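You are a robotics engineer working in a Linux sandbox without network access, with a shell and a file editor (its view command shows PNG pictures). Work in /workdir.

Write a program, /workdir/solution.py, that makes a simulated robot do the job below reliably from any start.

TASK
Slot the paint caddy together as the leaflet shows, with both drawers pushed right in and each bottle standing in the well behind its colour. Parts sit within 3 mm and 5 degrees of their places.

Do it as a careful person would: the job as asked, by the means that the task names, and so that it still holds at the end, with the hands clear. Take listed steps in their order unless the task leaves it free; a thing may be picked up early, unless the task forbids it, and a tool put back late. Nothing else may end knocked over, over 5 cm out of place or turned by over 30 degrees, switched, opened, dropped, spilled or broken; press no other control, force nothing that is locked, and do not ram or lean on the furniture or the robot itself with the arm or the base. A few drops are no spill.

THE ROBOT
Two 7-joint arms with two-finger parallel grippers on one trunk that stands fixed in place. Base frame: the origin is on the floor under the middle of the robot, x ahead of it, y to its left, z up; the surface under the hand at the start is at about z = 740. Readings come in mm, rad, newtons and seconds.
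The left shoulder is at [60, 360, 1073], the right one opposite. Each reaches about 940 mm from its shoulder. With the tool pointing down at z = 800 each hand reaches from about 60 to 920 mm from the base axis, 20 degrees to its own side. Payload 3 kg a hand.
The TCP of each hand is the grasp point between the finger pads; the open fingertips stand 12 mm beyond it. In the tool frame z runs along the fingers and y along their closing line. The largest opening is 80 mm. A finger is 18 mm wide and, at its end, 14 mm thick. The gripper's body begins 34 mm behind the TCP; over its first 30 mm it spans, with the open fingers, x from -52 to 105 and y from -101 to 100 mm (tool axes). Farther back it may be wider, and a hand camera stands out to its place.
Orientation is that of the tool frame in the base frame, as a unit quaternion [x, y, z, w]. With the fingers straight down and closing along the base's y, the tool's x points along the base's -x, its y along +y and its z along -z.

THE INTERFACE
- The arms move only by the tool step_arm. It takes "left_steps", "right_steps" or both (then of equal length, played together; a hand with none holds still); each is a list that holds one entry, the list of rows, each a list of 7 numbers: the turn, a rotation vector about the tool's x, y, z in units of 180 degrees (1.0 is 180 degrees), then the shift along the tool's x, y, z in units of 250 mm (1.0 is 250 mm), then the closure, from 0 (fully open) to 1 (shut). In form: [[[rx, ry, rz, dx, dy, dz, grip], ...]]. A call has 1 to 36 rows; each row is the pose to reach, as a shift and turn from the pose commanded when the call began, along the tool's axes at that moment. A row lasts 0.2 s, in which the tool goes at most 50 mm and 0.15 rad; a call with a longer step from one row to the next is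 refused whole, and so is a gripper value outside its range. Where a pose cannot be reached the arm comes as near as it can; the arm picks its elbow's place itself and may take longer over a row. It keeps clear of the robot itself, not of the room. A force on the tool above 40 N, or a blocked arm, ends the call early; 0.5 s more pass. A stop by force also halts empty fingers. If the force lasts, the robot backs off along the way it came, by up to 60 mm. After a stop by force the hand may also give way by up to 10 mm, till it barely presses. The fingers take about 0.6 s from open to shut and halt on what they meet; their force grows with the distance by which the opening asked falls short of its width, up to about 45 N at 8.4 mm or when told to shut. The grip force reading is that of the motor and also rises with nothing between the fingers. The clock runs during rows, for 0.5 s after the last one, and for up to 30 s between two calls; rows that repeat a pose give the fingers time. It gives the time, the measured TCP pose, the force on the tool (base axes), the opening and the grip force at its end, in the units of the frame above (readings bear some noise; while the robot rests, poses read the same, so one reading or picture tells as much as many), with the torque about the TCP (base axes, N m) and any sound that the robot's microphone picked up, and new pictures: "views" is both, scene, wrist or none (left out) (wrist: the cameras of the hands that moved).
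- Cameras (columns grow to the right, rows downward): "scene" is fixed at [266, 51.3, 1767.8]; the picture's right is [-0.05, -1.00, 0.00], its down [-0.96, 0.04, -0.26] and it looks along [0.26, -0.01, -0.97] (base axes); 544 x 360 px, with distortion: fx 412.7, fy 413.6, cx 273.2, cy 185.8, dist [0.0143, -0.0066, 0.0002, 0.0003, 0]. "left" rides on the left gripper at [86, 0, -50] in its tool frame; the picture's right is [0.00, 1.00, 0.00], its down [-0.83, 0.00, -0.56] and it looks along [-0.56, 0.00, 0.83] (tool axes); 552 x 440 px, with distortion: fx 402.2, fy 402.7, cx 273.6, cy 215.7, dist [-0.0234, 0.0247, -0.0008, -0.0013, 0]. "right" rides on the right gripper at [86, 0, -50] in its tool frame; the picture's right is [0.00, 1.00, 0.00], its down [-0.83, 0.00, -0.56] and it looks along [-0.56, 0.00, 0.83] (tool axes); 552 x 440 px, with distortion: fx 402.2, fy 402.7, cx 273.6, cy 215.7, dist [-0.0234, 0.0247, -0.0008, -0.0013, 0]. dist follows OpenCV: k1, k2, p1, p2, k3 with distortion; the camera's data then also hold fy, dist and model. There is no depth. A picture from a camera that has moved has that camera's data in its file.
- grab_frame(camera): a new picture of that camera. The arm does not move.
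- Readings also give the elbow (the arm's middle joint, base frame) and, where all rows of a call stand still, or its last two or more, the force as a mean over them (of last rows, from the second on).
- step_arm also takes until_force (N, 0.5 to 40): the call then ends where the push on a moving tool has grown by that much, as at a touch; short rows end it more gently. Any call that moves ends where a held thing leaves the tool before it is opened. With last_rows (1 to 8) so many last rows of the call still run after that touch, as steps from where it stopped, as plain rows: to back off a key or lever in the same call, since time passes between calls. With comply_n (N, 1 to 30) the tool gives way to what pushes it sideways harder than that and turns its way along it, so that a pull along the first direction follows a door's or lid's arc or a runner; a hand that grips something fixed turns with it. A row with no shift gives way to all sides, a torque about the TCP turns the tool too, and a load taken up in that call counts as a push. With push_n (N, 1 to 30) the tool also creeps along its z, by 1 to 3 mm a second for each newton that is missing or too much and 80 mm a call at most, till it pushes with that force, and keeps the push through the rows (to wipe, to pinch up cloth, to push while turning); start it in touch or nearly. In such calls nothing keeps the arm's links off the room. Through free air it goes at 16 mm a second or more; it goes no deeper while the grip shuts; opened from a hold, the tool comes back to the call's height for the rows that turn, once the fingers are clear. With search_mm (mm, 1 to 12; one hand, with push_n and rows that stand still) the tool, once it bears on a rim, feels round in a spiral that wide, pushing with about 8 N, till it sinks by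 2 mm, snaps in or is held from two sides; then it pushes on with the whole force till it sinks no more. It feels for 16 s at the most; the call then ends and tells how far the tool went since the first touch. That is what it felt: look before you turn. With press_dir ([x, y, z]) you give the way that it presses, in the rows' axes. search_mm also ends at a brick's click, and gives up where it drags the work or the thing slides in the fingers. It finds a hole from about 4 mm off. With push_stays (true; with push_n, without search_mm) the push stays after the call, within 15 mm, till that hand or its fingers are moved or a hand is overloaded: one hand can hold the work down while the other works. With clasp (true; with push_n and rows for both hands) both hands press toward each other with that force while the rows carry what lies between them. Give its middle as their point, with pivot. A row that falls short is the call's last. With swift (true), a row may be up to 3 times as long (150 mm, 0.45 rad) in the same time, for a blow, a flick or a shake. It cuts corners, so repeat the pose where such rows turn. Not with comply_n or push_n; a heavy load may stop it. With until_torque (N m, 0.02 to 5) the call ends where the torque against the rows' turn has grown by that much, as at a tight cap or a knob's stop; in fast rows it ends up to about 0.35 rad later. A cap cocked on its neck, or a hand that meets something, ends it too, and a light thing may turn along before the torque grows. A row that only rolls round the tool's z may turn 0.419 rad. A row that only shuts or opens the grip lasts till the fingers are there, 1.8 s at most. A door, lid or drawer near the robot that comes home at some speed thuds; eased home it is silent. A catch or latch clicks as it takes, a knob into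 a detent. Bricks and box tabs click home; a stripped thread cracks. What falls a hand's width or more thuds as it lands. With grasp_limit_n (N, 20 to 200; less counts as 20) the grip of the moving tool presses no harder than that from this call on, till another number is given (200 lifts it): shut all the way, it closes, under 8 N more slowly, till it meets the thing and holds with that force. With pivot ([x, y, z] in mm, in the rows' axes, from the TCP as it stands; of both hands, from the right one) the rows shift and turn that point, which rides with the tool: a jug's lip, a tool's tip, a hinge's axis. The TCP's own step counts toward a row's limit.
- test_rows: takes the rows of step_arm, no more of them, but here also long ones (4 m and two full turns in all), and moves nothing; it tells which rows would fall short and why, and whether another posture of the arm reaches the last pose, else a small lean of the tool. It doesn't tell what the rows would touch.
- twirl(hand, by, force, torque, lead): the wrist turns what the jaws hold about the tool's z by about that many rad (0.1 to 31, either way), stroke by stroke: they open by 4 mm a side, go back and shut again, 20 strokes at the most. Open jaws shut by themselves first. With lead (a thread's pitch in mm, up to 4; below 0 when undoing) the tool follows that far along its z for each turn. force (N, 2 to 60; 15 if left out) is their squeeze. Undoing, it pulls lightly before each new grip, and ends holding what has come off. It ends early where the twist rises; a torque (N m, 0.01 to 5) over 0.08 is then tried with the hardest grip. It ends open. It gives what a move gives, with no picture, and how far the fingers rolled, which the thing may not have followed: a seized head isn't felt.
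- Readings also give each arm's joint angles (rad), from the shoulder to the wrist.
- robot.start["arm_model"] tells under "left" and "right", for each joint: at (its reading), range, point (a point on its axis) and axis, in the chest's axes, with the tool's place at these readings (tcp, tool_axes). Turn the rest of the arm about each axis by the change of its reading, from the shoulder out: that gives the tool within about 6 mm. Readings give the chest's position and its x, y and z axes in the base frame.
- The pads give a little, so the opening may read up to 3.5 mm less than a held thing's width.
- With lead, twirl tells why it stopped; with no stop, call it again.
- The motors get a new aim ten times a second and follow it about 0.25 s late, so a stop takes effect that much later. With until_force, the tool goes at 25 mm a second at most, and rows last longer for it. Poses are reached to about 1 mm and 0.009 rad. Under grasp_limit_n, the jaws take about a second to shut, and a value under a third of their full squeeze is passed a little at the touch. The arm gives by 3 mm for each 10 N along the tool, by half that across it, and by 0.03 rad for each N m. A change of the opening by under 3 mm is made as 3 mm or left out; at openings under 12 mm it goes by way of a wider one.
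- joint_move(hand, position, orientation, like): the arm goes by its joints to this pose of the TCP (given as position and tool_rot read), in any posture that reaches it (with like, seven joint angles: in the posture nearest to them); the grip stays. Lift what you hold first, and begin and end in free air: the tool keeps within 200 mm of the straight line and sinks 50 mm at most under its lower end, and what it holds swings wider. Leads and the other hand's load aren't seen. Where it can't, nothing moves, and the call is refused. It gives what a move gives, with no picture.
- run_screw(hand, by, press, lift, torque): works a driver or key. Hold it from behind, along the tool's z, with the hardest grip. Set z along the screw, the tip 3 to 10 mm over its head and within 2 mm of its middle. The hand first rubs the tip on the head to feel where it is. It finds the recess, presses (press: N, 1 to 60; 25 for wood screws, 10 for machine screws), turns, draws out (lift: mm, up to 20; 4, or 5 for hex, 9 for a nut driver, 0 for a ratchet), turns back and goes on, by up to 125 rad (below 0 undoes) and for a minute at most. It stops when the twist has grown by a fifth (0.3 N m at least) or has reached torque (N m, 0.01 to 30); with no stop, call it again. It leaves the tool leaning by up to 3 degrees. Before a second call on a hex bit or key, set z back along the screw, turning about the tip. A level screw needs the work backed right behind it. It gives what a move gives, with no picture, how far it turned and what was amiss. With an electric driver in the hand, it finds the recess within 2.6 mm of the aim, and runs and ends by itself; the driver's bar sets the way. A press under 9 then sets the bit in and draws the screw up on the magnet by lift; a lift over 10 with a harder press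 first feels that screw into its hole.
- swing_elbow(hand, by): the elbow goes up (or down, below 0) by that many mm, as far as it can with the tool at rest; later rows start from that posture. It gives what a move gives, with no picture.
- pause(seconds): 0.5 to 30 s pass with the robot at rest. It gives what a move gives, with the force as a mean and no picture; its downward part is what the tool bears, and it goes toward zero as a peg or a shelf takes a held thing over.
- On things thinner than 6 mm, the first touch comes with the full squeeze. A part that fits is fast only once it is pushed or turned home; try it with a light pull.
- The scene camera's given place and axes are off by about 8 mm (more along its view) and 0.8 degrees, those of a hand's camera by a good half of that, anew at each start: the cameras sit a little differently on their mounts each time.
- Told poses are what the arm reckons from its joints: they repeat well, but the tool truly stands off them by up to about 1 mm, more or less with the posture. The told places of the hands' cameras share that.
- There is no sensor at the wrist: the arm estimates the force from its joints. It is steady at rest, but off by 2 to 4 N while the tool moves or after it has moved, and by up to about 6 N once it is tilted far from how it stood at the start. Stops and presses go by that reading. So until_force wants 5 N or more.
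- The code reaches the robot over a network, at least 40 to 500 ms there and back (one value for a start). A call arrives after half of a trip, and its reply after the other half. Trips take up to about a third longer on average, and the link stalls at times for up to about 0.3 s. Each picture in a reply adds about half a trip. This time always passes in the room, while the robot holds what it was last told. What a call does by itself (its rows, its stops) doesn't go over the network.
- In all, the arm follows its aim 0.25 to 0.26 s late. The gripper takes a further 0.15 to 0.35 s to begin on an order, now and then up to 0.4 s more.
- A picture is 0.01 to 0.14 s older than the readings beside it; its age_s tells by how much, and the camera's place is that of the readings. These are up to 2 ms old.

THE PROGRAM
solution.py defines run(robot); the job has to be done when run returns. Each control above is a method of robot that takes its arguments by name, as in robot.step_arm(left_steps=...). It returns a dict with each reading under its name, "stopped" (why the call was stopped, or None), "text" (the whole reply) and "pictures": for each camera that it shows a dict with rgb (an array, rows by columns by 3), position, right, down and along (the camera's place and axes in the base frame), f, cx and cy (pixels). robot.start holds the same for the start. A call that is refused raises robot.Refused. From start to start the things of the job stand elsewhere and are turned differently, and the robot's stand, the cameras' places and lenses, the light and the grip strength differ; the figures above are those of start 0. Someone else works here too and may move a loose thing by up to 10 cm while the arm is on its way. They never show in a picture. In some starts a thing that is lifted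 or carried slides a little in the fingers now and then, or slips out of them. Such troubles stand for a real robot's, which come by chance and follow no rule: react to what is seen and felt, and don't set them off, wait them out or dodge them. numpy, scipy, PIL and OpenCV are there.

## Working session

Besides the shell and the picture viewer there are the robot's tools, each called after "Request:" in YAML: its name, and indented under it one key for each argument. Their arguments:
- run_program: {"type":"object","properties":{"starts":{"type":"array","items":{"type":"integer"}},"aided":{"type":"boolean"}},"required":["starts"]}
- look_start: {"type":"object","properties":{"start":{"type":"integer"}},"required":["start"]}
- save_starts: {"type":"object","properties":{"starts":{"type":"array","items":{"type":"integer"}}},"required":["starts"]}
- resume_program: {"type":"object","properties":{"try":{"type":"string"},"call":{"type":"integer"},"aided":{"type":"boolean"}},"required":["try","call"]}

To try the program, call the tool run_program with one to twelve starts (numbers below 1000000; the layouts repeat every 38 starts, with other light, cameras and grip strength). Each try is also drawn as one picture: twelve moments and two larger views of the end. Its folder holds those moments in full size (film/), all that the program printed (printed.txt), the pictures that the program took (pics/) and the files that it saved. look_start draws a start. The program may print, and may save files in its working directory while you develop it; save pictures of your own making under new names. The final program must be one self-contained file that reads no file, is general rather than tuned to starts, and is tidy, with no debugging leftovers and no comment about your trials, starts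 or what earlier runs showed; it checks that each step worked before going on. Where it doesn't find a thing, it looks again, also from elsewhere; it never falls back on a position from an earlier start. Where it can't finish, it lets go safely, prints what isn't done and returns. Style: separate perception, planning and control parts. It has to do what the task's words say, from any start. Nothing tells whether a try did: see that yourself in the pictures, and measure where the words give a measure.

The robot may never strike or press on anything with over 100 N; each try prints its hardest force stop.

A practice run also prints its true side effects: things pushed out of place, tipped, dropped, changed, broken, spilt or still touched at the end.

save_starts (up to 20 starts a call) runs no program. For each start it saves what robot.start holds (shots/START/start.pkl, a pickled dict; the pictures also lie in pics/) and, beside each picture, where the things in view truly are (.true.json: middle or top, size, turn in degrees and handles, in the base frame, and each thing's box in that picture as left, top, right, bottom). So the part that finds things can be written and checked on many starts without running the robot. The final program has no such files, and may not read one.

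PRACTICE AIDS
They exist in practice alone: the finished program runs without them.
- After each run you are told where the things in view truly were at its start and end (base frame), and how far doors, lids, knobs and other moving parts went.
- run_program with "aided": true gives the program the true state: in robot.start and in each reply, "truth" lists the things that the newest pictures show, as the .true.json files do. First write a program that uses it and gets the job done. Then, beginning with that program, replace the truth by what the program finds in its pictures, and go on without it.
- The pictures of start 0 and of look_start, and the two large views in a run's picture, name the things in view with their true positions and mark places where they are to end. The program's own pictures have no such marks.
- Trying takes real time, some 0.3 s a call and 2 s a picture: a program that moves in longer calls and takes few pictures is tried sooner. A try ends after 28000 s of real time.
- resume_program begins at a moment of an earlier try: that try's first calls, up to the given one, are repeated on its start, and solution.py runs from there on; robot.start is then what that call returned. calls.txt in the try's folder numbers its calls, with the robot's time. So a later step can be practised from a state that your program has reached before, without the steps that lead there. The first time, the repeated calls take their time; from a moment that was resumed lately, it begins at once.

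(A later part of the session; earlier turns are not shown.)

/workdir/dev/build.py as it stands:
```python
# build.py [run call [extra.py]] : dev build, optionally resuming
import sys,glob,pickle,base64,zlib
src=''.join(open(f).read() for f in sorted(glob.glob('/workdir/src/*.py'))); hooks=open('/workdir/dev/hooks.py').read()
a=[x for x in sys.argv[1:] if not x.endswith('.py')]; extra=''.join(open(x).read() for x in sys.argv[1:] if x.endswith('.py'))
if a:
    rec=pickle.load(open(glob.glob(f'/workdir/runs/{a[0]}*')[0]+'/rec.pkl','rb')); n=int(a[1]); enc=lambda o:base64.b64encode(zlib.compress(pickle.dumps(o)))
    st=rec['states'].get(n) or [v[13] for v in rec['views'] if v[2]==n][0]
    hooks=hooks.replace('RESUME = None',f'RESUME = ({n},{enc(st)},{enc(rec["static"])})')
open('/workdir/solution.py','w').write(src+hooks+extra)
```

```bash
cd /workdir && cat src/e_world.py
```

```text
FLOOR_CELL = 5.0
FLOOR_PLAN = np.dstack([*np.meshgrid(np.arange(200, 1101, FLOOR_CELL), np.arange(-600, 601, FLOOR_CELL), indexing="ij"),
                        np.full((181, 241), TABLE)])
NUDGED = looseness((3, 3, 1), (0.3, 0.3, 3))
LYING_STILL = looseness((1.5, 1.5, 0.5), (0.7, 0.7, 1.5))
IN_ITS_PLACE = looseness((3, 3, 3), (2, 2, 2))


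def lowest(poses, boxes):
    """The height of the lowest corner of the boxes at each pose."""
    return (poses[..., 2, :3] @ corners(boxes).T).min(-1) + poses[..., 2, 3]


def set_on_table(thing):
    """Correct a thing's pose so that it stands flat on the table."""
    thing.pose = flat_pose(*thing.pose[:2, 3], yaw_of(thing.pose))


def in_the_fingers(tool, slide, swing, drop=2.0):
    """A prior for a held part: it can slide and turn only in the plane of the pads, and slides most easily down."""
    across = tool[:3, 1]
    up = unit(Z - across[2] * across)
    return looseness((slide, 0.3, drop), (0.3, swing, 0.3), np.c_[np.cross(across, up), across, up])


def likely_slides(tool, pose, is_round):
    """How a part at a pose may have moved in the fingers: pairs of a shift and a swing about the closing line."""
    if is_round:
        return [(-drop * pose[:3, 2], 0.0) for drop in range(-6, 22, 3)]
    across = tool[:3, 1]
    down, lever = unit(across[2] * across - Z), np.cross(Z, (pose - tool)[:3, 3]) @ across
    slides = list(itertools.product(range(-6, 22, 3), (0, -6, 6)))
    swings = itertools.product((0, 4), range(-40, 41, 4)) if abs(lever) > 8 else []
    return [(drop * down, rad(angle)) for drop, angle in (*slides, *swings)]


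def drawer_front(view, caddy, x):
    """Where a drawer's white front meets the base, as a y in the caddy's frame, or None if no front shows."""
    ys = np.arange(-42, -30, 0.25)
    line = np.array([[(x + across, y, BASE_HEIGHT) for across in range(-22, 23, 4)] for y in ys])
    board, front = (view.sample(view.tint, view.project(carry(caddy.pose, line + step))) for step in (-1.2 * Y, 1.2 * Z))
    contrast = np.median((board - front) @ (1, -1, 0), axis=1)
    return ys[contrast > 0.9 * contrast.max()].mean() if contrast.max() > 0.08 else None


class World:
    """What is known of the table: where the parts are, and where the mat is bare."""

    def __init__(self):
        self.holder, self.base, self.top = Thing("panel holder", HOLDER), Thing("base", BASE), Thing("top", TOP)
        self.short_panels = [Thing("short panel", SHORT_PANEL) for _ in SLOT_X]
        self.back_panel = Thing("back panel", BACK_PANEL)
        self.drawers = [Thing("drawer", DRAWER) for _ in DRAWER_X]
        self.bottles = [Thing(colour + " bottle", BOTTLE, colour=colour) for colour in COLOURS]
        self.leaflet = Thing("leaflet", leaflet_shape(), leaflet_pose(FLOOR_PLAN[-1, 0, 0], 0, -np.pi / 2))
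        self.parts = [self.holder, self.top, self.base, *self.drawers, *self.bottles, *self.short_panels, self.back_panel]
        for panel in self.parts[-4:]:
            panel.seat(self.holder, self.empty_places(panel, self.holder)[0])
        self.missing = [thing for thing in self.parts if thing.parent is None]
        self.bare = np.zeros(FLOOR_PLAN.shape[:2], bool)
        self.dot_votes = np.zeros((len(WELL_X), len(COLOURS)))
        self.site = None  # where the caddy is to be built, once that is chosen
        self.holder_shift = np.zeros(3)  # how far the hands have slid the holder

    def scene(self):
        """All parts whose place is known."""
        return [thing for thing in self.parts if thing.root() not in self.missing]

    def standing(self):
        """The known parts that are neither held nor seated in another one."""
        return [thing for thing in self.scene() if thing.parent is None]

    def obstacles(self, *without):
        return [t for t in self.scene() if t.root() in self.parts and t not in without] + [self.leaflet]

    def skyline(self, point):
        """The height of the tallest part near a point."""
        near = [t for t in self.obstacles()[:-1] if np.linalg.norm((t.pose[:3, 3] - point)[:2]) < 130]
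        return max((carry(t.pose, t.shape.corners)[:, 2].max() for t in near), default=TABLE)

    def is_loose(self, thing):
        """Whether a part stands by itself, so that it can simply be set aside."""
        return thing in (self.top, *self.drawers, *self.bottles) and thing.parent is None and not thing.fallen

    def empty_places(self, thing, frame):
        """The places that a part may take in the base or the holder, in their frame."""
        places = PLACES[frame.shape].get(thing.shape, [])
        if thing.shape is BOTTLE:
            places = [place for place, colour in zip(places, self.well_colours() or ()) if colour == thing.colour]
        taken = [other.local for other in frame.children if other.shape is thing.shape]
        return [place for place in places if all(gap(place, pose)[0] > 35 for pose in taken)]

    def well_colours(self):
        """The colour that belongs to each well, or None while the dots seen leave it in doubt."""
        orders = sorted(itertools.permutations(range(len(COLOURS))), key=lambda o: -self.dot_votes[range(len(o)), o].sum())
        best, second = (self.dot_votes[range(len(order)), order].sum() for order in orders[:2])
        return [COLOURS[k] for k in orders[0]] if best >= second + 2 else None

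    def lose(self, thing):
        thing.unseat()
        if thing not in self.missing:
            self.missing.append(thing)

    def search(self, view, thing, centre, span):
        """Look near the centre for a missing part that stands on the table. Returns whether it was found."""
        found = thing.shape.kind != "panel" and detect(view, thing, self.scene(), centre, span)
        if found:
            self.missing.remove(thing)
            thing.fallen = False
        return found

    def search_fallen(self, views, thing, centre):
        """Look near the centre for a missing part that may lie anyhow, or may be in a place of its own after all."""
        if thing in (self.holder, self.base):
            return
        places = [(frame, place) for frame in (self.holder, self.base) for place in self.empty_places(thing, frame)]
        guesses = [shift(z=z) @ frame.pose @ place for frame, place in places for z in (0, TAB)]
        guesses += propose_in_space(views, thing, self.scene(), centre, self.room)
        if detect_in_space(views, thing, self.scene(), guesses):
            self.missing.remove(thing)
            thing.fallen = thing.shape.kind == "panel" or not thing.upright or abs(thing.pose[2, 3] - TABLE) > 2.5 or (
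                thing.shape.mismatch(thing.pose, flat_pose(*thing.pose[:2, 3], yaw_of(thing.pose))) > 4)
            for frame, place in places:
                if thing.shape.mismatch(thing.pose, frame.pose @ place) < 3.5:
                    thing.seat(frame, place)

    def track(self, view, thing, prior):
        """Refit a thing where it is thought to be. Returns whether it is there, or None if the view cannot tell."""
        before, scene = thing.pose, self.scene()
        count = family_support(view, thing, scene)[1]
        if count < 14:
            return None
        fit([view], [thing], scene, [16 * prior], (1.5, 0.8))
        near, share = thing.pose, family_support(view, thing, scene)[0]
        if share < (0.75 if thing.shape is BOTTLE else 0.92):
            thing.pose = before
            fit([view], [thing], scene, [prior])
            wide_share = family_support(view, thing, scene)[0]
            thing.pose, share = (thing.pose, wide_share) if wide_share > share + 0.06 else (near, share)
        if thing.shape is BOTTLE:
            share = min(share + 0.2, 1.5 * bottle_colour(view, thing, scene))
        if share > 0.6:
            return True
        thing.pose = before
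        return False if count >= (30 if thing.shape is BOTTLE else 50) and share < 0.45 else None

    def track_held(self, view, thing):
        """Refit a held part. It may have slid down or swung between the pads, which shows in its crosswise edges."""
        before, tool, scene, is_round = thing.pose, thing.parent.pose, self.scene(), thing.shape is BOTTLE
        if family_support(view, thing, scene)[1] < 14:
            return
        near, wide = (in_the_fingers(tool, *spread) for spread in (((0.4, 0.4), (0.2, 0.3)) if is_round else ((0.75, 1), (1.5, 3))))

        def refit(prior, reaches):
            # A panel is seen edge on, where a slight error in its apparent thickness would pass for a shift along the view.
            # So its lengthwise edges are only let tell where it is between the pads.
            edge_on = thing.shape.kind == "panel"
            fit([view], [thing], scene, [prior], reaches, lengthwise=0.0 if edge_on else 1.0)
            if edge_on:
                fit([view], [thing], scene, [in_the_fingers(tool, 0.005, 0.005, 0.005)], (1.5, 0.8))

        refit(near, (1.5, 0.8))
        fits = [(even_support(view, thing, scene), thing.pose)]
        for drop, angle in likely_slides(tool, before, is_round) if fits[0][0] < 0.85 else ():
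            thing.pose = shift(*drop) @ tool @ turn(Y * angle) @ inv(tool) @ before
            refit(wide, (3, 1.5, 0.8))
            fits.append((even_support(view, thing, scene) - 0.1 - min(abs(angle) / 2.6, 0.06), thing.pose))
        share, pose = max(fits, key=lambda option: option[0])
        thing.pose = pose if share > 0.45 else before

    def is_seated(self, view, thing):
        """Whether a part is in the place that it is thought to be seated in, or None if the view cannot tell."""
        place = thing.local
        there = self.track(view, thing, IN_ITS_PLACE)
        distance, angle = gap(thing.local, place)
        thing.local = place
        return there and bool(distance < 2.2 and angle < rad(4))

    def observe(self, view):
        """Bring all that stands in a view up to date. Returns the things that were seen."""
        seen = []
        for thing in self.standing():
            if not thing.fallen:
                set_on_table(thing)
            there = self.track(view, thing, LYING_STILL if thing.fallen else NUDGED)
            if there:
                seen.append(thing)
                if thing.fallen and thing.shape is DRAWER and np.linalg.norm(view.eye - thing.pose[:3, 3]) < 240:
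                    thing.pose = drawer_attitude([view], thing, self.scene())
            elif there is not None:
                self.lose(thing)
        for thing in list(self.missing):
            centre = thing.pose[:3, 3]
            if view.in_frame(view.project(centre), -150) and self.search(view, thing, centre, 130):
                seen.append(thing)
        if self.top.root() in seen and self.top.upright:
            for well, colour in enumerate(dot_colours(view, self.top, self.scene())):
                self.dot_votes[well] += np.array(COLOURS) == colour
        return seen

    def discover(self, views, things):
        """Search whole views for those of the things that are missing."""
        for view, thing in itertools.product(views, things):
            if thing in self.missing:
                self.search(view, thing, view.on_level(view.centre, TABLE), 300)

    def calibrate(self, views):
        """Fit one camera's error on its mount, together with the wooden parts that its views show."""
        things, scene = [t for t in self.standing() if t.shape is not BOTTLE], self.scene()
        priors = [ON_TABLE] * len(things)
        for thing in things:
            set_on_table(thing)
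        fit(views, things, scene, priors, (10, 10, 6, 3, 1.5), calibrate=True)
        moved = [(view, thing) for view in views for thing in things if family_support(view, thing, scene)[0] < 0.5]
        fit(views, things, scene, priors, (1.5, 0.8, 0.8), calibrate=True, skip=moved)

    def map_mat(self, views):
        """Note where the mat is bare, or is covered only by parts that are kept track of."""
        for view in views:
            seen = view.sees(FLOOR_PLAN.reshape(-1, 3), []).reshape(self.bare.shape)
            self.bare |= seen & (view.sample(view.mask("mat"), view.project(FLOOR_PLAN)) > 0.5)
        along = np.arange(-450, 451, 2.0)
        behind = flat_pose(*self.leaflet.pose[:2, 3], yaw_of(self.leaflet.pose)) @ shift(y=30)
        beside = along[self.room(carry(behind, along[:, None] * X)) > 12]
        left, right = beside[beside < 0].max(initial=-450), beside[beside > 0].min(initial=450)
        spare = min((right - left - LEAFLET_WIDTH) / 2, 15)
        self.leaflet.shape = leaflet_shape((left + spare, right - spare))
        for thing in self.standing():
            extent = np.abs(thing.shape.corners).max(0) + 20
            self.bare |= (np.abs(carry(inv(thing.pose), FLOOR_PLAN)) < extent)[..., :2].all(2)

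    def room(self, points):
        """How far each point is from the table's edge and from all that is no part of the job."""
        distance = ndimage.distance_transform_edt(np.pad(self.bare, 1)) * FLOOR_CELL
        cells = (points - FLOOR_PLAN[0, 0]).reshape(-1, 3)[:, :2] / FLOOR_CELL + 1
        return ndimage.map_coordinates(distance, cells.T, order=1).reshape(points.shape[:-1])
```

```bash
cd /workdir && cat src/c_vision.py; cat dev/e37.py
```

```text
# ======================================================================================
# Perception
# ======================================================================================

CAMERA_PLACE = (86, 0, -50)


class Mount:
    """What has been learnt about one hand's camera: its error on the mount and its colour cast."""

    def __init__(self):
        self.error = np.zeros(6)
        self.cast = None


def finger_boxes(opening):
    half = opening / 2
    return np.array([b for s in (-1, 1) for b in (box(19, (s * half, s * (half + 15)), (-8, 12)),
                                                  box(22, (s * half, s * (half + 22)), (-20, -8)),
                                                  box(22, (s * half, s * (half + 27)), (-36, -20)))])


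class View:
    """One picture from a hand's camera, with the tool's pose and opening at that time."""

    def __init__(self, picture, mount, tool, opening):
        self.rgb = picture["rgb"].astype(np.float32)
        axes = np.c_[picture["right"], picture["down"], picture["along"]]
        self.told = make_pose(carry(tool, CAMERA_PLACE), Rotation.from_matrix(axes).as_matrix())
        self.focal = np.array([picture["f"], picture.get("fy", picture["f"])])
        self.centre = np.array([picture["cx"], picture["cy"]])
        self.distortion = picture.get("dist", np.zeros(5))
        self.mount, self.tool, self.opening = mount, tool, opening
        self.error = np.zeros(6)
        self.memo = {}

    @property
    def pose(self):
        return self.told @ nudge(self.mount.error + self.error)

    @property
    def eye(self):
        return self.pose[:3, 3]

    def project(self, points):
        local = carry(inv(self.pose), points)
        x, y = np.moveaxis(np.clip(local[..., :2] / np.maximum(local[..., 2:], 1), -1.5, 1.5), -1, 0)
        k1, k2, p1, p2, k3 = self.distortion
        r2 = x * x + y * y
        radial = 1 + r2 * (k1 + r2 * (k2 + r2 * k3))
        bent = np.stack([x * radial + 2 * p1 * x * y + p2 * (r2 + 2 * x * x),
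                         y * radial + 2 * p2 * x * y + p1 * (r2 + 2 * y * y)], -1)
        return bent * self.focal + self.centre

    def on_level(self, pixel, z):
        """Where the ray of a pixel meets a level plane."""
        ray = self.pose[:3, :3] @ np.r_[(np.asarray(pixel) - self.centre) / self.focal, 1]
        return self.eye + ray * (z - self.eye[2]) / min(ray[2], -0.05)

    def sample(self, image, pixels):
        grid = pixels.astype(np.float32).reshape(len(pixels), -1, 2)
        values = cv2.remap(image, grid[..., 0], grid[..., 1], cv2.INTER_LINEAR, borderMode=cv2.BORDER_REPLICATE)
        return values.reshape(pixels.shape[:-1] + image.shape[2:])

    def in_frame(self, pixels, margin=4):
        return ((pixels > margin) & (pixels < np.array(self.rgb.shape[1::-1]) - 1 - margin)).all(-1)

    def sees(self, points, things):
        """Which points lie in the picture and behind neither the fingers nor one of the things."""
        seen = self.in_frame(self.project(points))
        fingers = finger_boxes(self.opening) + np.array([[-1.5], [1.5]])
        for pose, boxes in [(self.tool, fingers)] + [(t.pose, t.shape.hiding) for t in things]:
            if seen.any():
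                back = inv(pose)
                seen[seen] = ~rays_blocked(carry(back, points[seen]), carry(back, self.eye), boxes)
        return seen

    @property
    def tint(self):
        """Per pixel: log red over green and log blue over green, both relative to the mat, and log brightness."""
        if "tint" not in self.memo:
            logs = np.log(cv2.GaussianBlur(self.rgb, (0, 0), 1) + 4)
            tint = np.dstack([logs[..., 0] - logs[..., 1], logs[..., 2] - logs[..., 1], logs.mean(2)])
            if self.mount.cast is None:
                values = tint[::4, ::4].reshape(-1, 3)
                for spread in (9, 0.12, 0.06):
                    middle = np.median(values, axis=0)
                    values = values[np.abs(values - middle)[:, :2].max(1) < spread]
                self.mount.cast = np.median(values, axis=0)
            self.memo["tint"] = tint - self.mount.cast.astype(np.float32)
        return self.memo["tint"]

    def mask(self, colour):
        """Which pixels have the named colour, as zeros and ones."""
        if colour not in self.memo:
            red, blue, light = np.moveaxis(self.tint, 2, 0)
            tests = {"red": lambda: (red > 0.65) & (blue > -0.55),
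                     "green": lambda: (red < -0.25) & (blue < -0.25),
                     "blue": lambda: (blue > 0.3) & (red < -0.1),
                     "white": lambda: (light > 0.2) & (red - blue < 0.36) & (red - blue > 0.08) | (light > 0.75) & (
                         np.abs(red - blue) < 0.3),
                     "pale": lambda: (red - blue > 0.2) | (light > 0.55),
                     "birch": lambda: ((red - blue > 0.16) | (light > 0.55)) & (2 * red + blue < 0.21) & (red > -0.05),
                     "mat": lambda: (np.abs(red) < 0.09) & (np.abs(blue) < 0.11) & (np.abs(red - blue) < 0.13) & (
                         light < 0.6)}
            self.memo[colour] = tests[colour]().astype(np.float32)
        return self.memo[colour]


def find_edges(view, thing, scene, reach):
    """Look within reach (mm) of each visible model edge for the edge in the picture.

    Returns the model points (in the world), the edges' normals in the picture, how far along these the
    edges were found (pixels), a weight that is 0 where there is none, and which are rims of lit faces.
    """
    pose = thing.pose
    points, tangents, inward = thing.shape.edges(carry(inv(pose), view.eye), pose[2, :3])
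    points, tangents, inward = carry(pose, points), tangents @ pose[:3, :3].T, inward @ pose[:3, :3].T
    lit = inward.any(1)
    keep = view.sees(points, scene) & (lit | (reach < 2) | (thing.shape is BOTTLE) | (not thing.upright))
    if not keep.any():
        return np.zeros((0, 3)), np.zeros((0, 2)), np.zeros(0), np.zeros(0), np.zeros(0, bool)
    points, tangents, inward, lit = points[keep], tangents[keep], inward[keep], lit[keep]
    pixels = view.project(points)
    along = unit(view.project(points + 0.1 * tangents) - pixels)
    normals = along[:, ::-1] * (1, -1)
    normals[((view.project(points + 0.1 * inward) - pixels) * normals).sum(1) < 0] *= -1

    radius = np.clip(reach * view.focal[0] / np.linalg.norm(points - view.eye, axis=1), 2, 30)
    half = int(2 * radius.max()) + 5
    offsets = np.arange(-half, half + 1) / 2
    grid = pixels[:, None] + offsets[:, None] * normals[:, None]
    profile = sum(view.sample(view.rgb, grid + k * along[:, None]) for k in (-1.5, 0, 1.5)) / 3
    slope = ndimage.gaussian_filter1d(profile, 1.4, axis=1, order=1) * 2
    strength = np.sqrt((slope ** 2).mean(2))
    peaks = (strength >= np.roll(strength, 1, 1)) & (strength > np.roll(strength, -1, 1))
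    peaks &= (np.abs(offsets) <= radius[:, None]) & (~lit[:, None] | (slope[..., 0] > 0))
    merit = peaks * np.minimum(strength, 25) * np.exp(-(offsets / radius[:, None]) ** 2)
    rows, best = np.arange(len(points)), np.clip(merit.argmax(1), 1, 2 * half - 1)
    before, peak, after = (strength[rows, best + k] for k in (-1, 0, 1))
    found = offsets[best] + np.clip(0.25 * (before - after) / np.minimum(before - 2 * peak + after, -1e-6), -0.5, 0.5)
    weight = (merit.max(1) > 0) * np.clip((peak - 2) / 10, 0, 1)
    return points, normals, found, weight, lit


def is_crosswise(normals):
    return np.abs(normals[:, 1]) > 0.7


def agreement(view, thing, scene):
    """For a thing's visible edge points: which the picture shows in their place, which are lit rims, and their normals."""
    reach = 1.9 if thing.shape is HOLDER else 1.0  # the holder is fitted with its panels, which have play in it
    points, normals, found, weight, lit = find_edges(view, thing, scene, reach)
    allowed = np.maximum(1.0, 0.6 * reach * view.focal[0] / np.linalg.norm(points - view.eye, axis=1))
    return (weight > 0.1) & (np.abs(found) < allowed), lit, normals


def support(view, thing, scene):
    """The share of a thing's visible edges that the picture shows in their place, and their number."""
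    agree, lit, _ = agreement(view, thing, scene)
    counted = agree[lit] if lit.sum() >= 30 else agree
    return (counted.mean() if len(counted) else 0.0), len(counted)


def even_support(view, thing, scene):
    """The like share, with the edges that run across the picture counting as much as those that run down it."""
    agree, _, normals = agreement(view, thing, scene)
    crosswise = is_crosswise(normals)
    return np.mean([agree[group].sum() / (group.sum() + 1) for group in (crosswise, ~crosswise)])


def looseness(shifts, turns, axes=np.eye(3)):
    """A prior on a pose as an information matrix, from spreads along and about three axes (mm, degrees)."""
    frame = np.kron(np.eye(2), axes)
    return frame @ np.diag(np.r_[shifts, rad(turns)] ** -2.0) @ frame.T


ON_TABLE = looseness((30, 30, 0.5), (0.15, 0.15, 20))
ROUGHLY_ON_TABLE = looseness((30, 30, 5), (0.7, 0.7, 20))
ANYHOW = looseness((30, 30, 10), (15, 15, 20))


def fit(views, things, scene, priors, reaches=(6, 3, 1.5, 0.8), calibrate=False, skip=(), lengthwise=1.0):
    """Move each thing, with all that is seated in it, till its edges lie on those in the pictures.

    With calibrate, the camera's error on its mount and a small error of each view are fitted too.
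    Pairs (view, thing) in skip are left out; lengthwise is the weight of edges that run down the picture.
    """
    count = len(things)
    if calibrate:
        priors = [*priors, looseness((6, 6, 6), (0.7, 0.7, 0.7))] + [looseness((0.3,) * 3, (0.04,) * 3)] * len(views)
    starts = [thing.pose for thing in things]
    state = np.zeros((len(priors), 6))
    if calibrate:
        state[count:] = [views[0].mount.error] + [view.error for view in views]
    prior = np.zeros((state.size, state.size))
    for k, block in enumerate(priors):
        prior[6 * k:6 * k + 6, 6 * k:6 * k + 6] = block
    for reach in reaches:
        matches = []
        for (v, view), (t, thing) in itertools.product(enumerate(views), enumerate(things)):
            if (view, thing) not in skip:
                parts = [find_edges(view, member, scene, reach) for member in thing.family()]
                points, normals, found, weight, _ = (np.concatenate(column) for column in zip(*parts))
                if len(points):
                    aims = (view.project(points) * normals).sum(1) + found
                    weight = weight * np.where(is_crosswise(normals), 1.0, lengthwise)
                    matches.append((v, t, carry(inv(thing.pose), points), normals, aims, weight))
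        for tighten in (1.0, 0.6, 0.4):
            hessian, gradient = prior.copy(), -prior @ state.ravel()
            for v, t, local, normals, aims, weight in matches:
                view, pose, camera = views[v], things[t].pose, views[v].pose
                points = carry(pose, local)
                seen = carry(inv(camera), points)
                scale = view.focal[0] / seen[:, 2]
                errors = aims - (view.project(points) * normals).sum(1)
                weights = 2 * weight / (1 + (errors / np.maximum(0.5, 0.6 * tighten * reach * scale)) ** 2) ** 2
                pull = scale[:, None] * np.c_[normals, -(normals * seen[:, :2]).sum(1) / seen[:, 2]]
                world = pull @ camera[:3, :3].T
                jacobian, blocks = np.c_[world, np.cross(points - pose[:3, 3], world)], [t]
                if calibrate:
                    own = -np.c_[pull, np.cross(seen, pull)]
                    jacobian, blocks = np.c_[jacobian, own, own], [t, count, count + 1 + v]
                index = (6 * np.array(blocks)[:, None] + np.arange(6)).ravel()
                hessian[np.ix_(index, index)] += jacobian.T @ (weights[:, None] * jacobian)
                gradient[index] += jacobian.T @ (weights * errors)
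            state += np.linalg.solve(hessian, gradient).reshape(-1, 6)
            for thing, start, six in zip(things, starts, state):
                thing.pose = make_pose(start[:3, 3] + six[:3], turn(six[3:])[:3, :3] @ start[:3, :3])
            if calibrate:
                views[0].mount.error = state[count].copy()
                for view, six in zip(views, state[count + 1:]):
                    view.error = six.copy()


# replay the held-panel tracking over recorded looks and compare with the truth
exec(open('/workdir/dev/lib1.py').read())
E=[]
for path in sorted(sum((glob.glob(f'/workdir/runs/{p}*') for p in sys.argv[1:]),[])):
    run=os.path.basename(path)
    if not os.path.exists(path+'/rec.pkl'): continue
    rec=rec_of(run)[1]; truth=dict(rec['truth']); local=None
    for r in rec['views']:
        st=r[13]; held=[k for k,(p,_,_) in enumerate(st['parts'][:12]) if p is not None and p>=12]
        if not held or held[0]<8 or r[12] is None or r[2] not in truth or not('slot_in' in r[1] or 'hover' in r[1]): local=None; continue
        try: v,w=rec_view(run,r[2],after=False)
        except Exception: continue
        t=w.parts[held[0]]; t.parent.pose=v.tool; first=local is None or 'regrip' in open(path+'/log.txt').read().split('\n%4d '%(r[2]-2))[-1][:200]
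        if not first: t.local=local
        w.track_held(v,t); local=t.local
        T=[x for x in truth[r[2]] if t.name.split()[0] in x['name']]
        if not T: continue
        c=t.pose[:3,3]; T=min(T,key=lambda x:np.linalg.norm(np.array(x['centre'])-c)); e=(c-T['centre'])@v.tool[:3,:3]; tilt=np.degrees(np.arccos(abs(t.pose[2,2]))); tt=min(T['tilt'],180-T['tilt'])
        E.append(np.r_[e,tilt-tt])
        if (np.abs(e).max()>2.4 or abs(tilt-tt)>2) and first: print(run,r[2],t.name,e.round(1),'tilt %.1f %.1f'%(tilt,tt))
    rec_of.cache_clear()
E=np.array(E); print(len(E),'mean',E.mean(0),'std',E.std(0),'over2.4',(np.abs(E[:,:3]).max(1)>2.4).sum())
```

```bash
cd /workdir && ls runs | tail -30; python dev/build.py; time python dev/e37.py 041 040; cat dev/lib1.py | head -80
```

```text
037_start34
037_start35
037_start36
037_start37
038_start37
039_start37
040_start76
040_start77
040_start78
040_start79
040_start80
040_start81
040_start82
040_start83
040_start84
040_start85
040_start86
040_start87
041_start88
041_start89
041_start90
041_start91
041_start92
041_start93
041_start94
041_start95
041_start96
041_start97
041_start98
041_start99
041_start88 169 back panel [2.  0.6 6. ] tilt 0.2 1.0
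041_start88 180 back panel [ 1.7 -0.   1. ] tilt 0.2 3.0
041_start88 191 back panel [1.5 0.5 1.7] tilt 0.2 3.0
041_start88 201 back panel [1.6 0.7 1.8] tilt 0.2 3.0
041_start88 211 back panel [ 2.5 -0.   1.6] tilt 0.3 3.0
041_start88 221 back panel [2.3 0.1 2. ] tilt 0.1 3.0
041_start88 231 back panel [1.3 0.3 2. ] tilt 0.4 3.0
041_start88 241 back panel [1.7 0.6 1.6] tilt 0.0 3.0
041_start88 251 back panel [1.1 0.2 2. ] tilt 0.3 3.0
041_start88 261 back panel [0.9 0.7 1.7] tilt 0.2 3.0
041_start96 153 back panel [ 3.7 -0.   3.9] tilt 11.7 0.0
041_start96 162 back panel [-2.8  0.1  4.6] tilt 0.2 0.0
041_start96 175 back panel [12.5 -0.7  5.8] tilt 37.5 0.0
041_start96 184 back panel [ 1.4 -0.5  9. ] tilt 11.2 1.0
041_start96 193 back panel [-5.  -0.4  2.6] tilt 0.2 0.0
041_start96 209 back panel [-5.2  0.1  6.4] tilt 0.1 0.0
041_start96 291 back panel [19.2 -0.4  9.6] tilt 42.3 0.0
041_start96 300 back panel [14.1 -0.9 14.4] tilt 27.9 0.0
041_start98 44 short panel [-2.4  0.   0.7] tilt 0.3 0.0
254 mean [-0.12  0.08  0.54  0.74] std [2.27 0.49 1.87 5.01] over2.4 18
exec(open('/workdir/dev/tools.py').read())
def arms_of(run):
    st=rec_of(run)[1]['static']; out=[]
    for n in ('right','left'):
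        a=FakeArm(n,st); out.append(a)
    return out
def last_view(run,n=10**6): return [v[2] for v in rec_of(run)[1]['views'] if v[2]<=n][-1]
real	1m38.824s
user	1m38.750s
sys	0m0.140s
```

```bash
cd /workdir && cat dev/tools.py | head -90; cat dev/ov.py; ls runs/041_start96/pics | head -100 | tr '\n' ' '
```

```text
import glob,pickle,json,sys,os,time
exec(''.join(open(f).read() for f in sorted(glob.glob('/workdir/src/*.py'))))
np.set_printoptions(precision=2,suppress=True,linewidth=160)
def toolpose(r,h): return make_pose(r[h+'_position'],Rotation.from_quat(r[h+'_tool_rot']).as_matrix())
def old_views(run,mounts):
    out=[]
    for p in pickle.load(open(f'/workdir/runs/{run}/shots.pkl','rb')):
        h=p['hand']; v=View(p,mounts[h],toolpose(p['reading'],h),p['reading'][h+'_grip_width']); v.hand=h; v.tag=p['tag']; out.append(v)
    return out
def true_things(lst):
    out=[]
    for t in lst:
        n=t['name']; c=t['centre']; y=rad(t['yaw'])
        for key,sh,z in (('caddy base',BASE,740),('caddy top',TOP,740),('drawer',DRAWER,740),('holder',HOLDER,740),('wash',BOTTLE,740),('short',SHORT_PANEL,778),('back panel',BACK_PANEL,778)):
            if key in n: out.append(Thing(n,sh,flat_pose(c[0],c[1],y,z)))
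    return out
def overlay(view,things,scene=None,k=2,crop=None):
    im=cv2.resize(view.rgb.astype(np.uint8)[...,::-1],None,fx=k,fy=k,interpolation=cv2.INTER_CUBIC)
    for t in things:
        P,N,f,w,lit=find_edges(view,t,scene or things,1.0)
        if not len(P): continue
        for u,ff,ww,l in zip(view.project(P),f,w,lit):
            col=(0,0,255) if ww<.1 or abs(ff)>1.2 else (0,255,0) if l else (255,255,0)
            cv2.circle(im,tuple(np.round(((u+.5)*k-.5)*16).astype(int)),16,col,-1,cv2.LINE_AA,4)
    return im[::-1,::-1]
def show(ims,name='a',cols=2):
    ims=list(ims)
    while len(ims)%cols: ims.append(0*ims[0])
    cv2.imwrite(f'/workdir/tmp/{name}.png',np.vstack([np.hstack(ims[i:i+cols]) for i in range(0,len(ims),cols)]))
def desc(t): return '%s %s yaw %.2f tilt %s'%(t.name,t.pose[:3,3],np.degrees(yaw_of(t.pose)),np.degrees(t.pose[:2,2]))

def load_views(run,mounts=None):
    mounts=mounts or {'left':Mount(),'right':Mount()}; out=[]
    for rec in pickle.load(open(f'/workdir/runs/{run}/views.pkl','rb')):
        h,tag,rgb,told,tool,opening,focal,centre,dist=rec[:9]
        if rgb.ndim==1: rgb=cv2.imdecode(rgb,1)
        v=View.__new__(View); v.rgb=rgb.astype(np.float32); v.told,v.tool,v.opening,v.focal,v.centre,v.distortion=told,tool,opening,focal,centre,dist
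        v.mount=mounts[h]; v.error=np.zeros(6); v.memo={}; v.hand=h; v.tag=tag; v.extra=rec[9:]; out.append(v)
    return out
def start_truth(i):
    tt={}
    for c in ('scene','left','right'):
        for t in json.load(open(f'/workdir/shots/{i%38}/pics/000_{c}.true.json'))['things']: tt[t['name'],tuple(t['centre'])]=t
    return list(tt.values())
class FakeArm:
    def __init__(s,name,st):
        s.name=name; s.reach=Reach(st['arm_model'][name],make_pose(st['chest position']))
ST0=pickle.load(open('/workdir/shots/0/start.pkl','rb'))
def true_world(i):
    tt=start_truth(i); w=World(); T=true_things(tt); w.missing=[]
    by=lambda sh:[t for t in T if t.shape is sh]
    ok=len(by(HOLDER))==1 and len(by(BASE))==1 and len(by(TOP))==1 and len(by(DRAWER))==2 and len(by(BOTTLE))==3
    for mine,sh in (([w.holder],HOLDER),([w.base],BASE),([w.top],TOP),(w.drawers,DRAWER)):
        for k,m in enumerate(mine):
            if k<len(by(sh)): m.pose=by(sh)[k].pose
            else: w.missing.append(m)
    for b in w.bottles:
        c=[t for t in by(BOTTLE) if b.colour in t.name]
        if c: b.pose=c[0].pose
        else: w.missing.append(b)
    dx,dy=DXY[i%38]
    lx,lyaw=LEAF[i%38]; w.leaflet.pose=leaflet_pose(lx,10+dy,lyaw); w.leaflet.shape=leaflet_shape((-240,240))
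    w.bare=(FLOOR_PLAN[...,0]>max(250+dx,280))&(FLOOR_PLAN[...,0]<lx)&(FLOOR_PLAN[...,1]>-500+dy)&(FLOOR_PLAN[...,1]<390+dy)
    return w,ok
DXY={}
for i in range(38):
    for t in start_truth(i):
        for n,c in (('clamp bar',(680,475)),('pink mould half',(580,510)),('model barrel',(475,-615)),('figurine',(565,-605)),('model altar',(655,-610)),('sealed casting stone tub',(950,355))):
            if t['name']==n: DXY[i]=(t['centre'][0]-c[0],t['centre'][1]-c[1])
    DXY.setdefault(i,(50,0))

if os.path.exists('/workdir/tmp/leaf.pkl'): LEAF,DXY=pickle.load(open('/workdir/tmp/leaf.pkl','rb'))
def draw(w,title='',k=.5):
    im=np.full((400,560,3),255,np.uint8); px=lambda P:np.c_[280-P[:,1]*k,(1100-P[:,0])*k].round().astype(np.int32)
    im[tuple(px(FLOOR_PLAN[w.bare]).T[::-1].clip(0,[[399],[559]]))]=200
    for s in (1,-1): cv2.circle(im,tuple(px(np.array([[60,360*s,0]]))[0].tolist()),int(800*k),(255,150,0),1)
    for t in w.scene()+[w.leaflet]:
        col={'red':(0,0,255),'green':(0,160,0),'blue':(255,0,0)}.get(t.colour,(0,0,0))
        for b in t.shape.boxes[:1] if t.shape in (BOTTLE,) else t.shape.boxes:
            P=carry(t.pose,corners([b])); P=P[P[:,2]<900] if t is w.leaflet else P
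            cv2.polylines(im,[cv2.convexHull(px(P))],True,col,1)
        if t.shape in (BASE,TOP,DRAWER): cv2.circle(im,tuple(px(carry(t.pose,[[0,-38,0]]))[0].tolist()),3,(255,0,255),-1)
    cv2.putText(im,title,(5,20),0,.6,(0,0,0)); return im[30:370,60:500] if not title else cv2.putText(im[30:370,60:500].copy(),title,(5,20),0,.6,(0,0,0))

import functools
@functools.cache
def rec_of(run):
    run=sorted(glob.glob(f'/workdir/runs/{run}*'))[-1]; return run,pickle.load(open(run+'/rec.pkl','rb'))
def rec_view(run,n,after=True):
    """view at call n, and the world (before or after the look)"""
# ov.py run call [call...] : overlays into tmp/a.png
exec(open('/workdir/dev/tools.py').read())
ns=sys.argv[2:]; k=2 if len(ns)<=1 else 1.4 if len(ns)<=2 else 1; ims=[]
for n in ns:
    v,w=rec_view(sys.argv[1],abs(int(n)),int(n)>0); im=overlay(v,w.scene(),k=k).copy(); cv2.putText(im,v.tag,(4,14),0,.45,(0,255,255)); ims.append(im)
show(ims,cols=min(len(ims),2 if len(ims)<5 else 3))
000_left.json 000_left.png 000_right.json 000_right.png 000_scene.json 000_scene.png 005_right.json 005_right.png 007_right.json 007_right.png 010_right.json 010_right.png 015_left.json 015_left.png 018_left.json 018_left.png 020_left.json 020_left.png 023_left.json 023_left.png 025_left.json 025_left.png 028_left.json 028_left.png 031_left.json 031_left.png 035_right.json 035_right.png 039_right.json 039_right.png 043_right.json 043_right.png 046_right.json 046_right.png 052_right.json 052_right.png 056_right.json 056_right.png 064_right.json 064_right.png 067_right.json 067_right.png 072_right.json 072_right.png 076_right.json 076_right.png 079_right.json 079_right.png 086_right.json 086_right.png 092_right.json 092_right.png 096_right.json 096_right.png 099_right.json 099_right.png 106_right.json 106_right.png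 112_right.json 112_right.png 115_right.json 115_right.png 119_right.json 119_right.png 126_right.json 126_right.png 132_left.json 132_left.png 135_left.json 135_left.png 141_left.json 141_left.png 144_left.json 144_left.png 148_left.json 148_left.png 151_left.json 151_left.png 155_left.json 155_left.png 162_left.json 162_left.png 164_left.json 164_left.png 168_left.json 168_left.png 174_right.json 174_right.png 178_left.json 178_left.png 182_left.json 182_left.png 187_left.json 187_left.png 198_left.json 198_left.png 201_left.json 201_left.png 212_left.json 212_left.png 
```

```bash
cd /workdir && python dev/ov.py 041_start96 153 175 184 291
```

```text
(no output)
```

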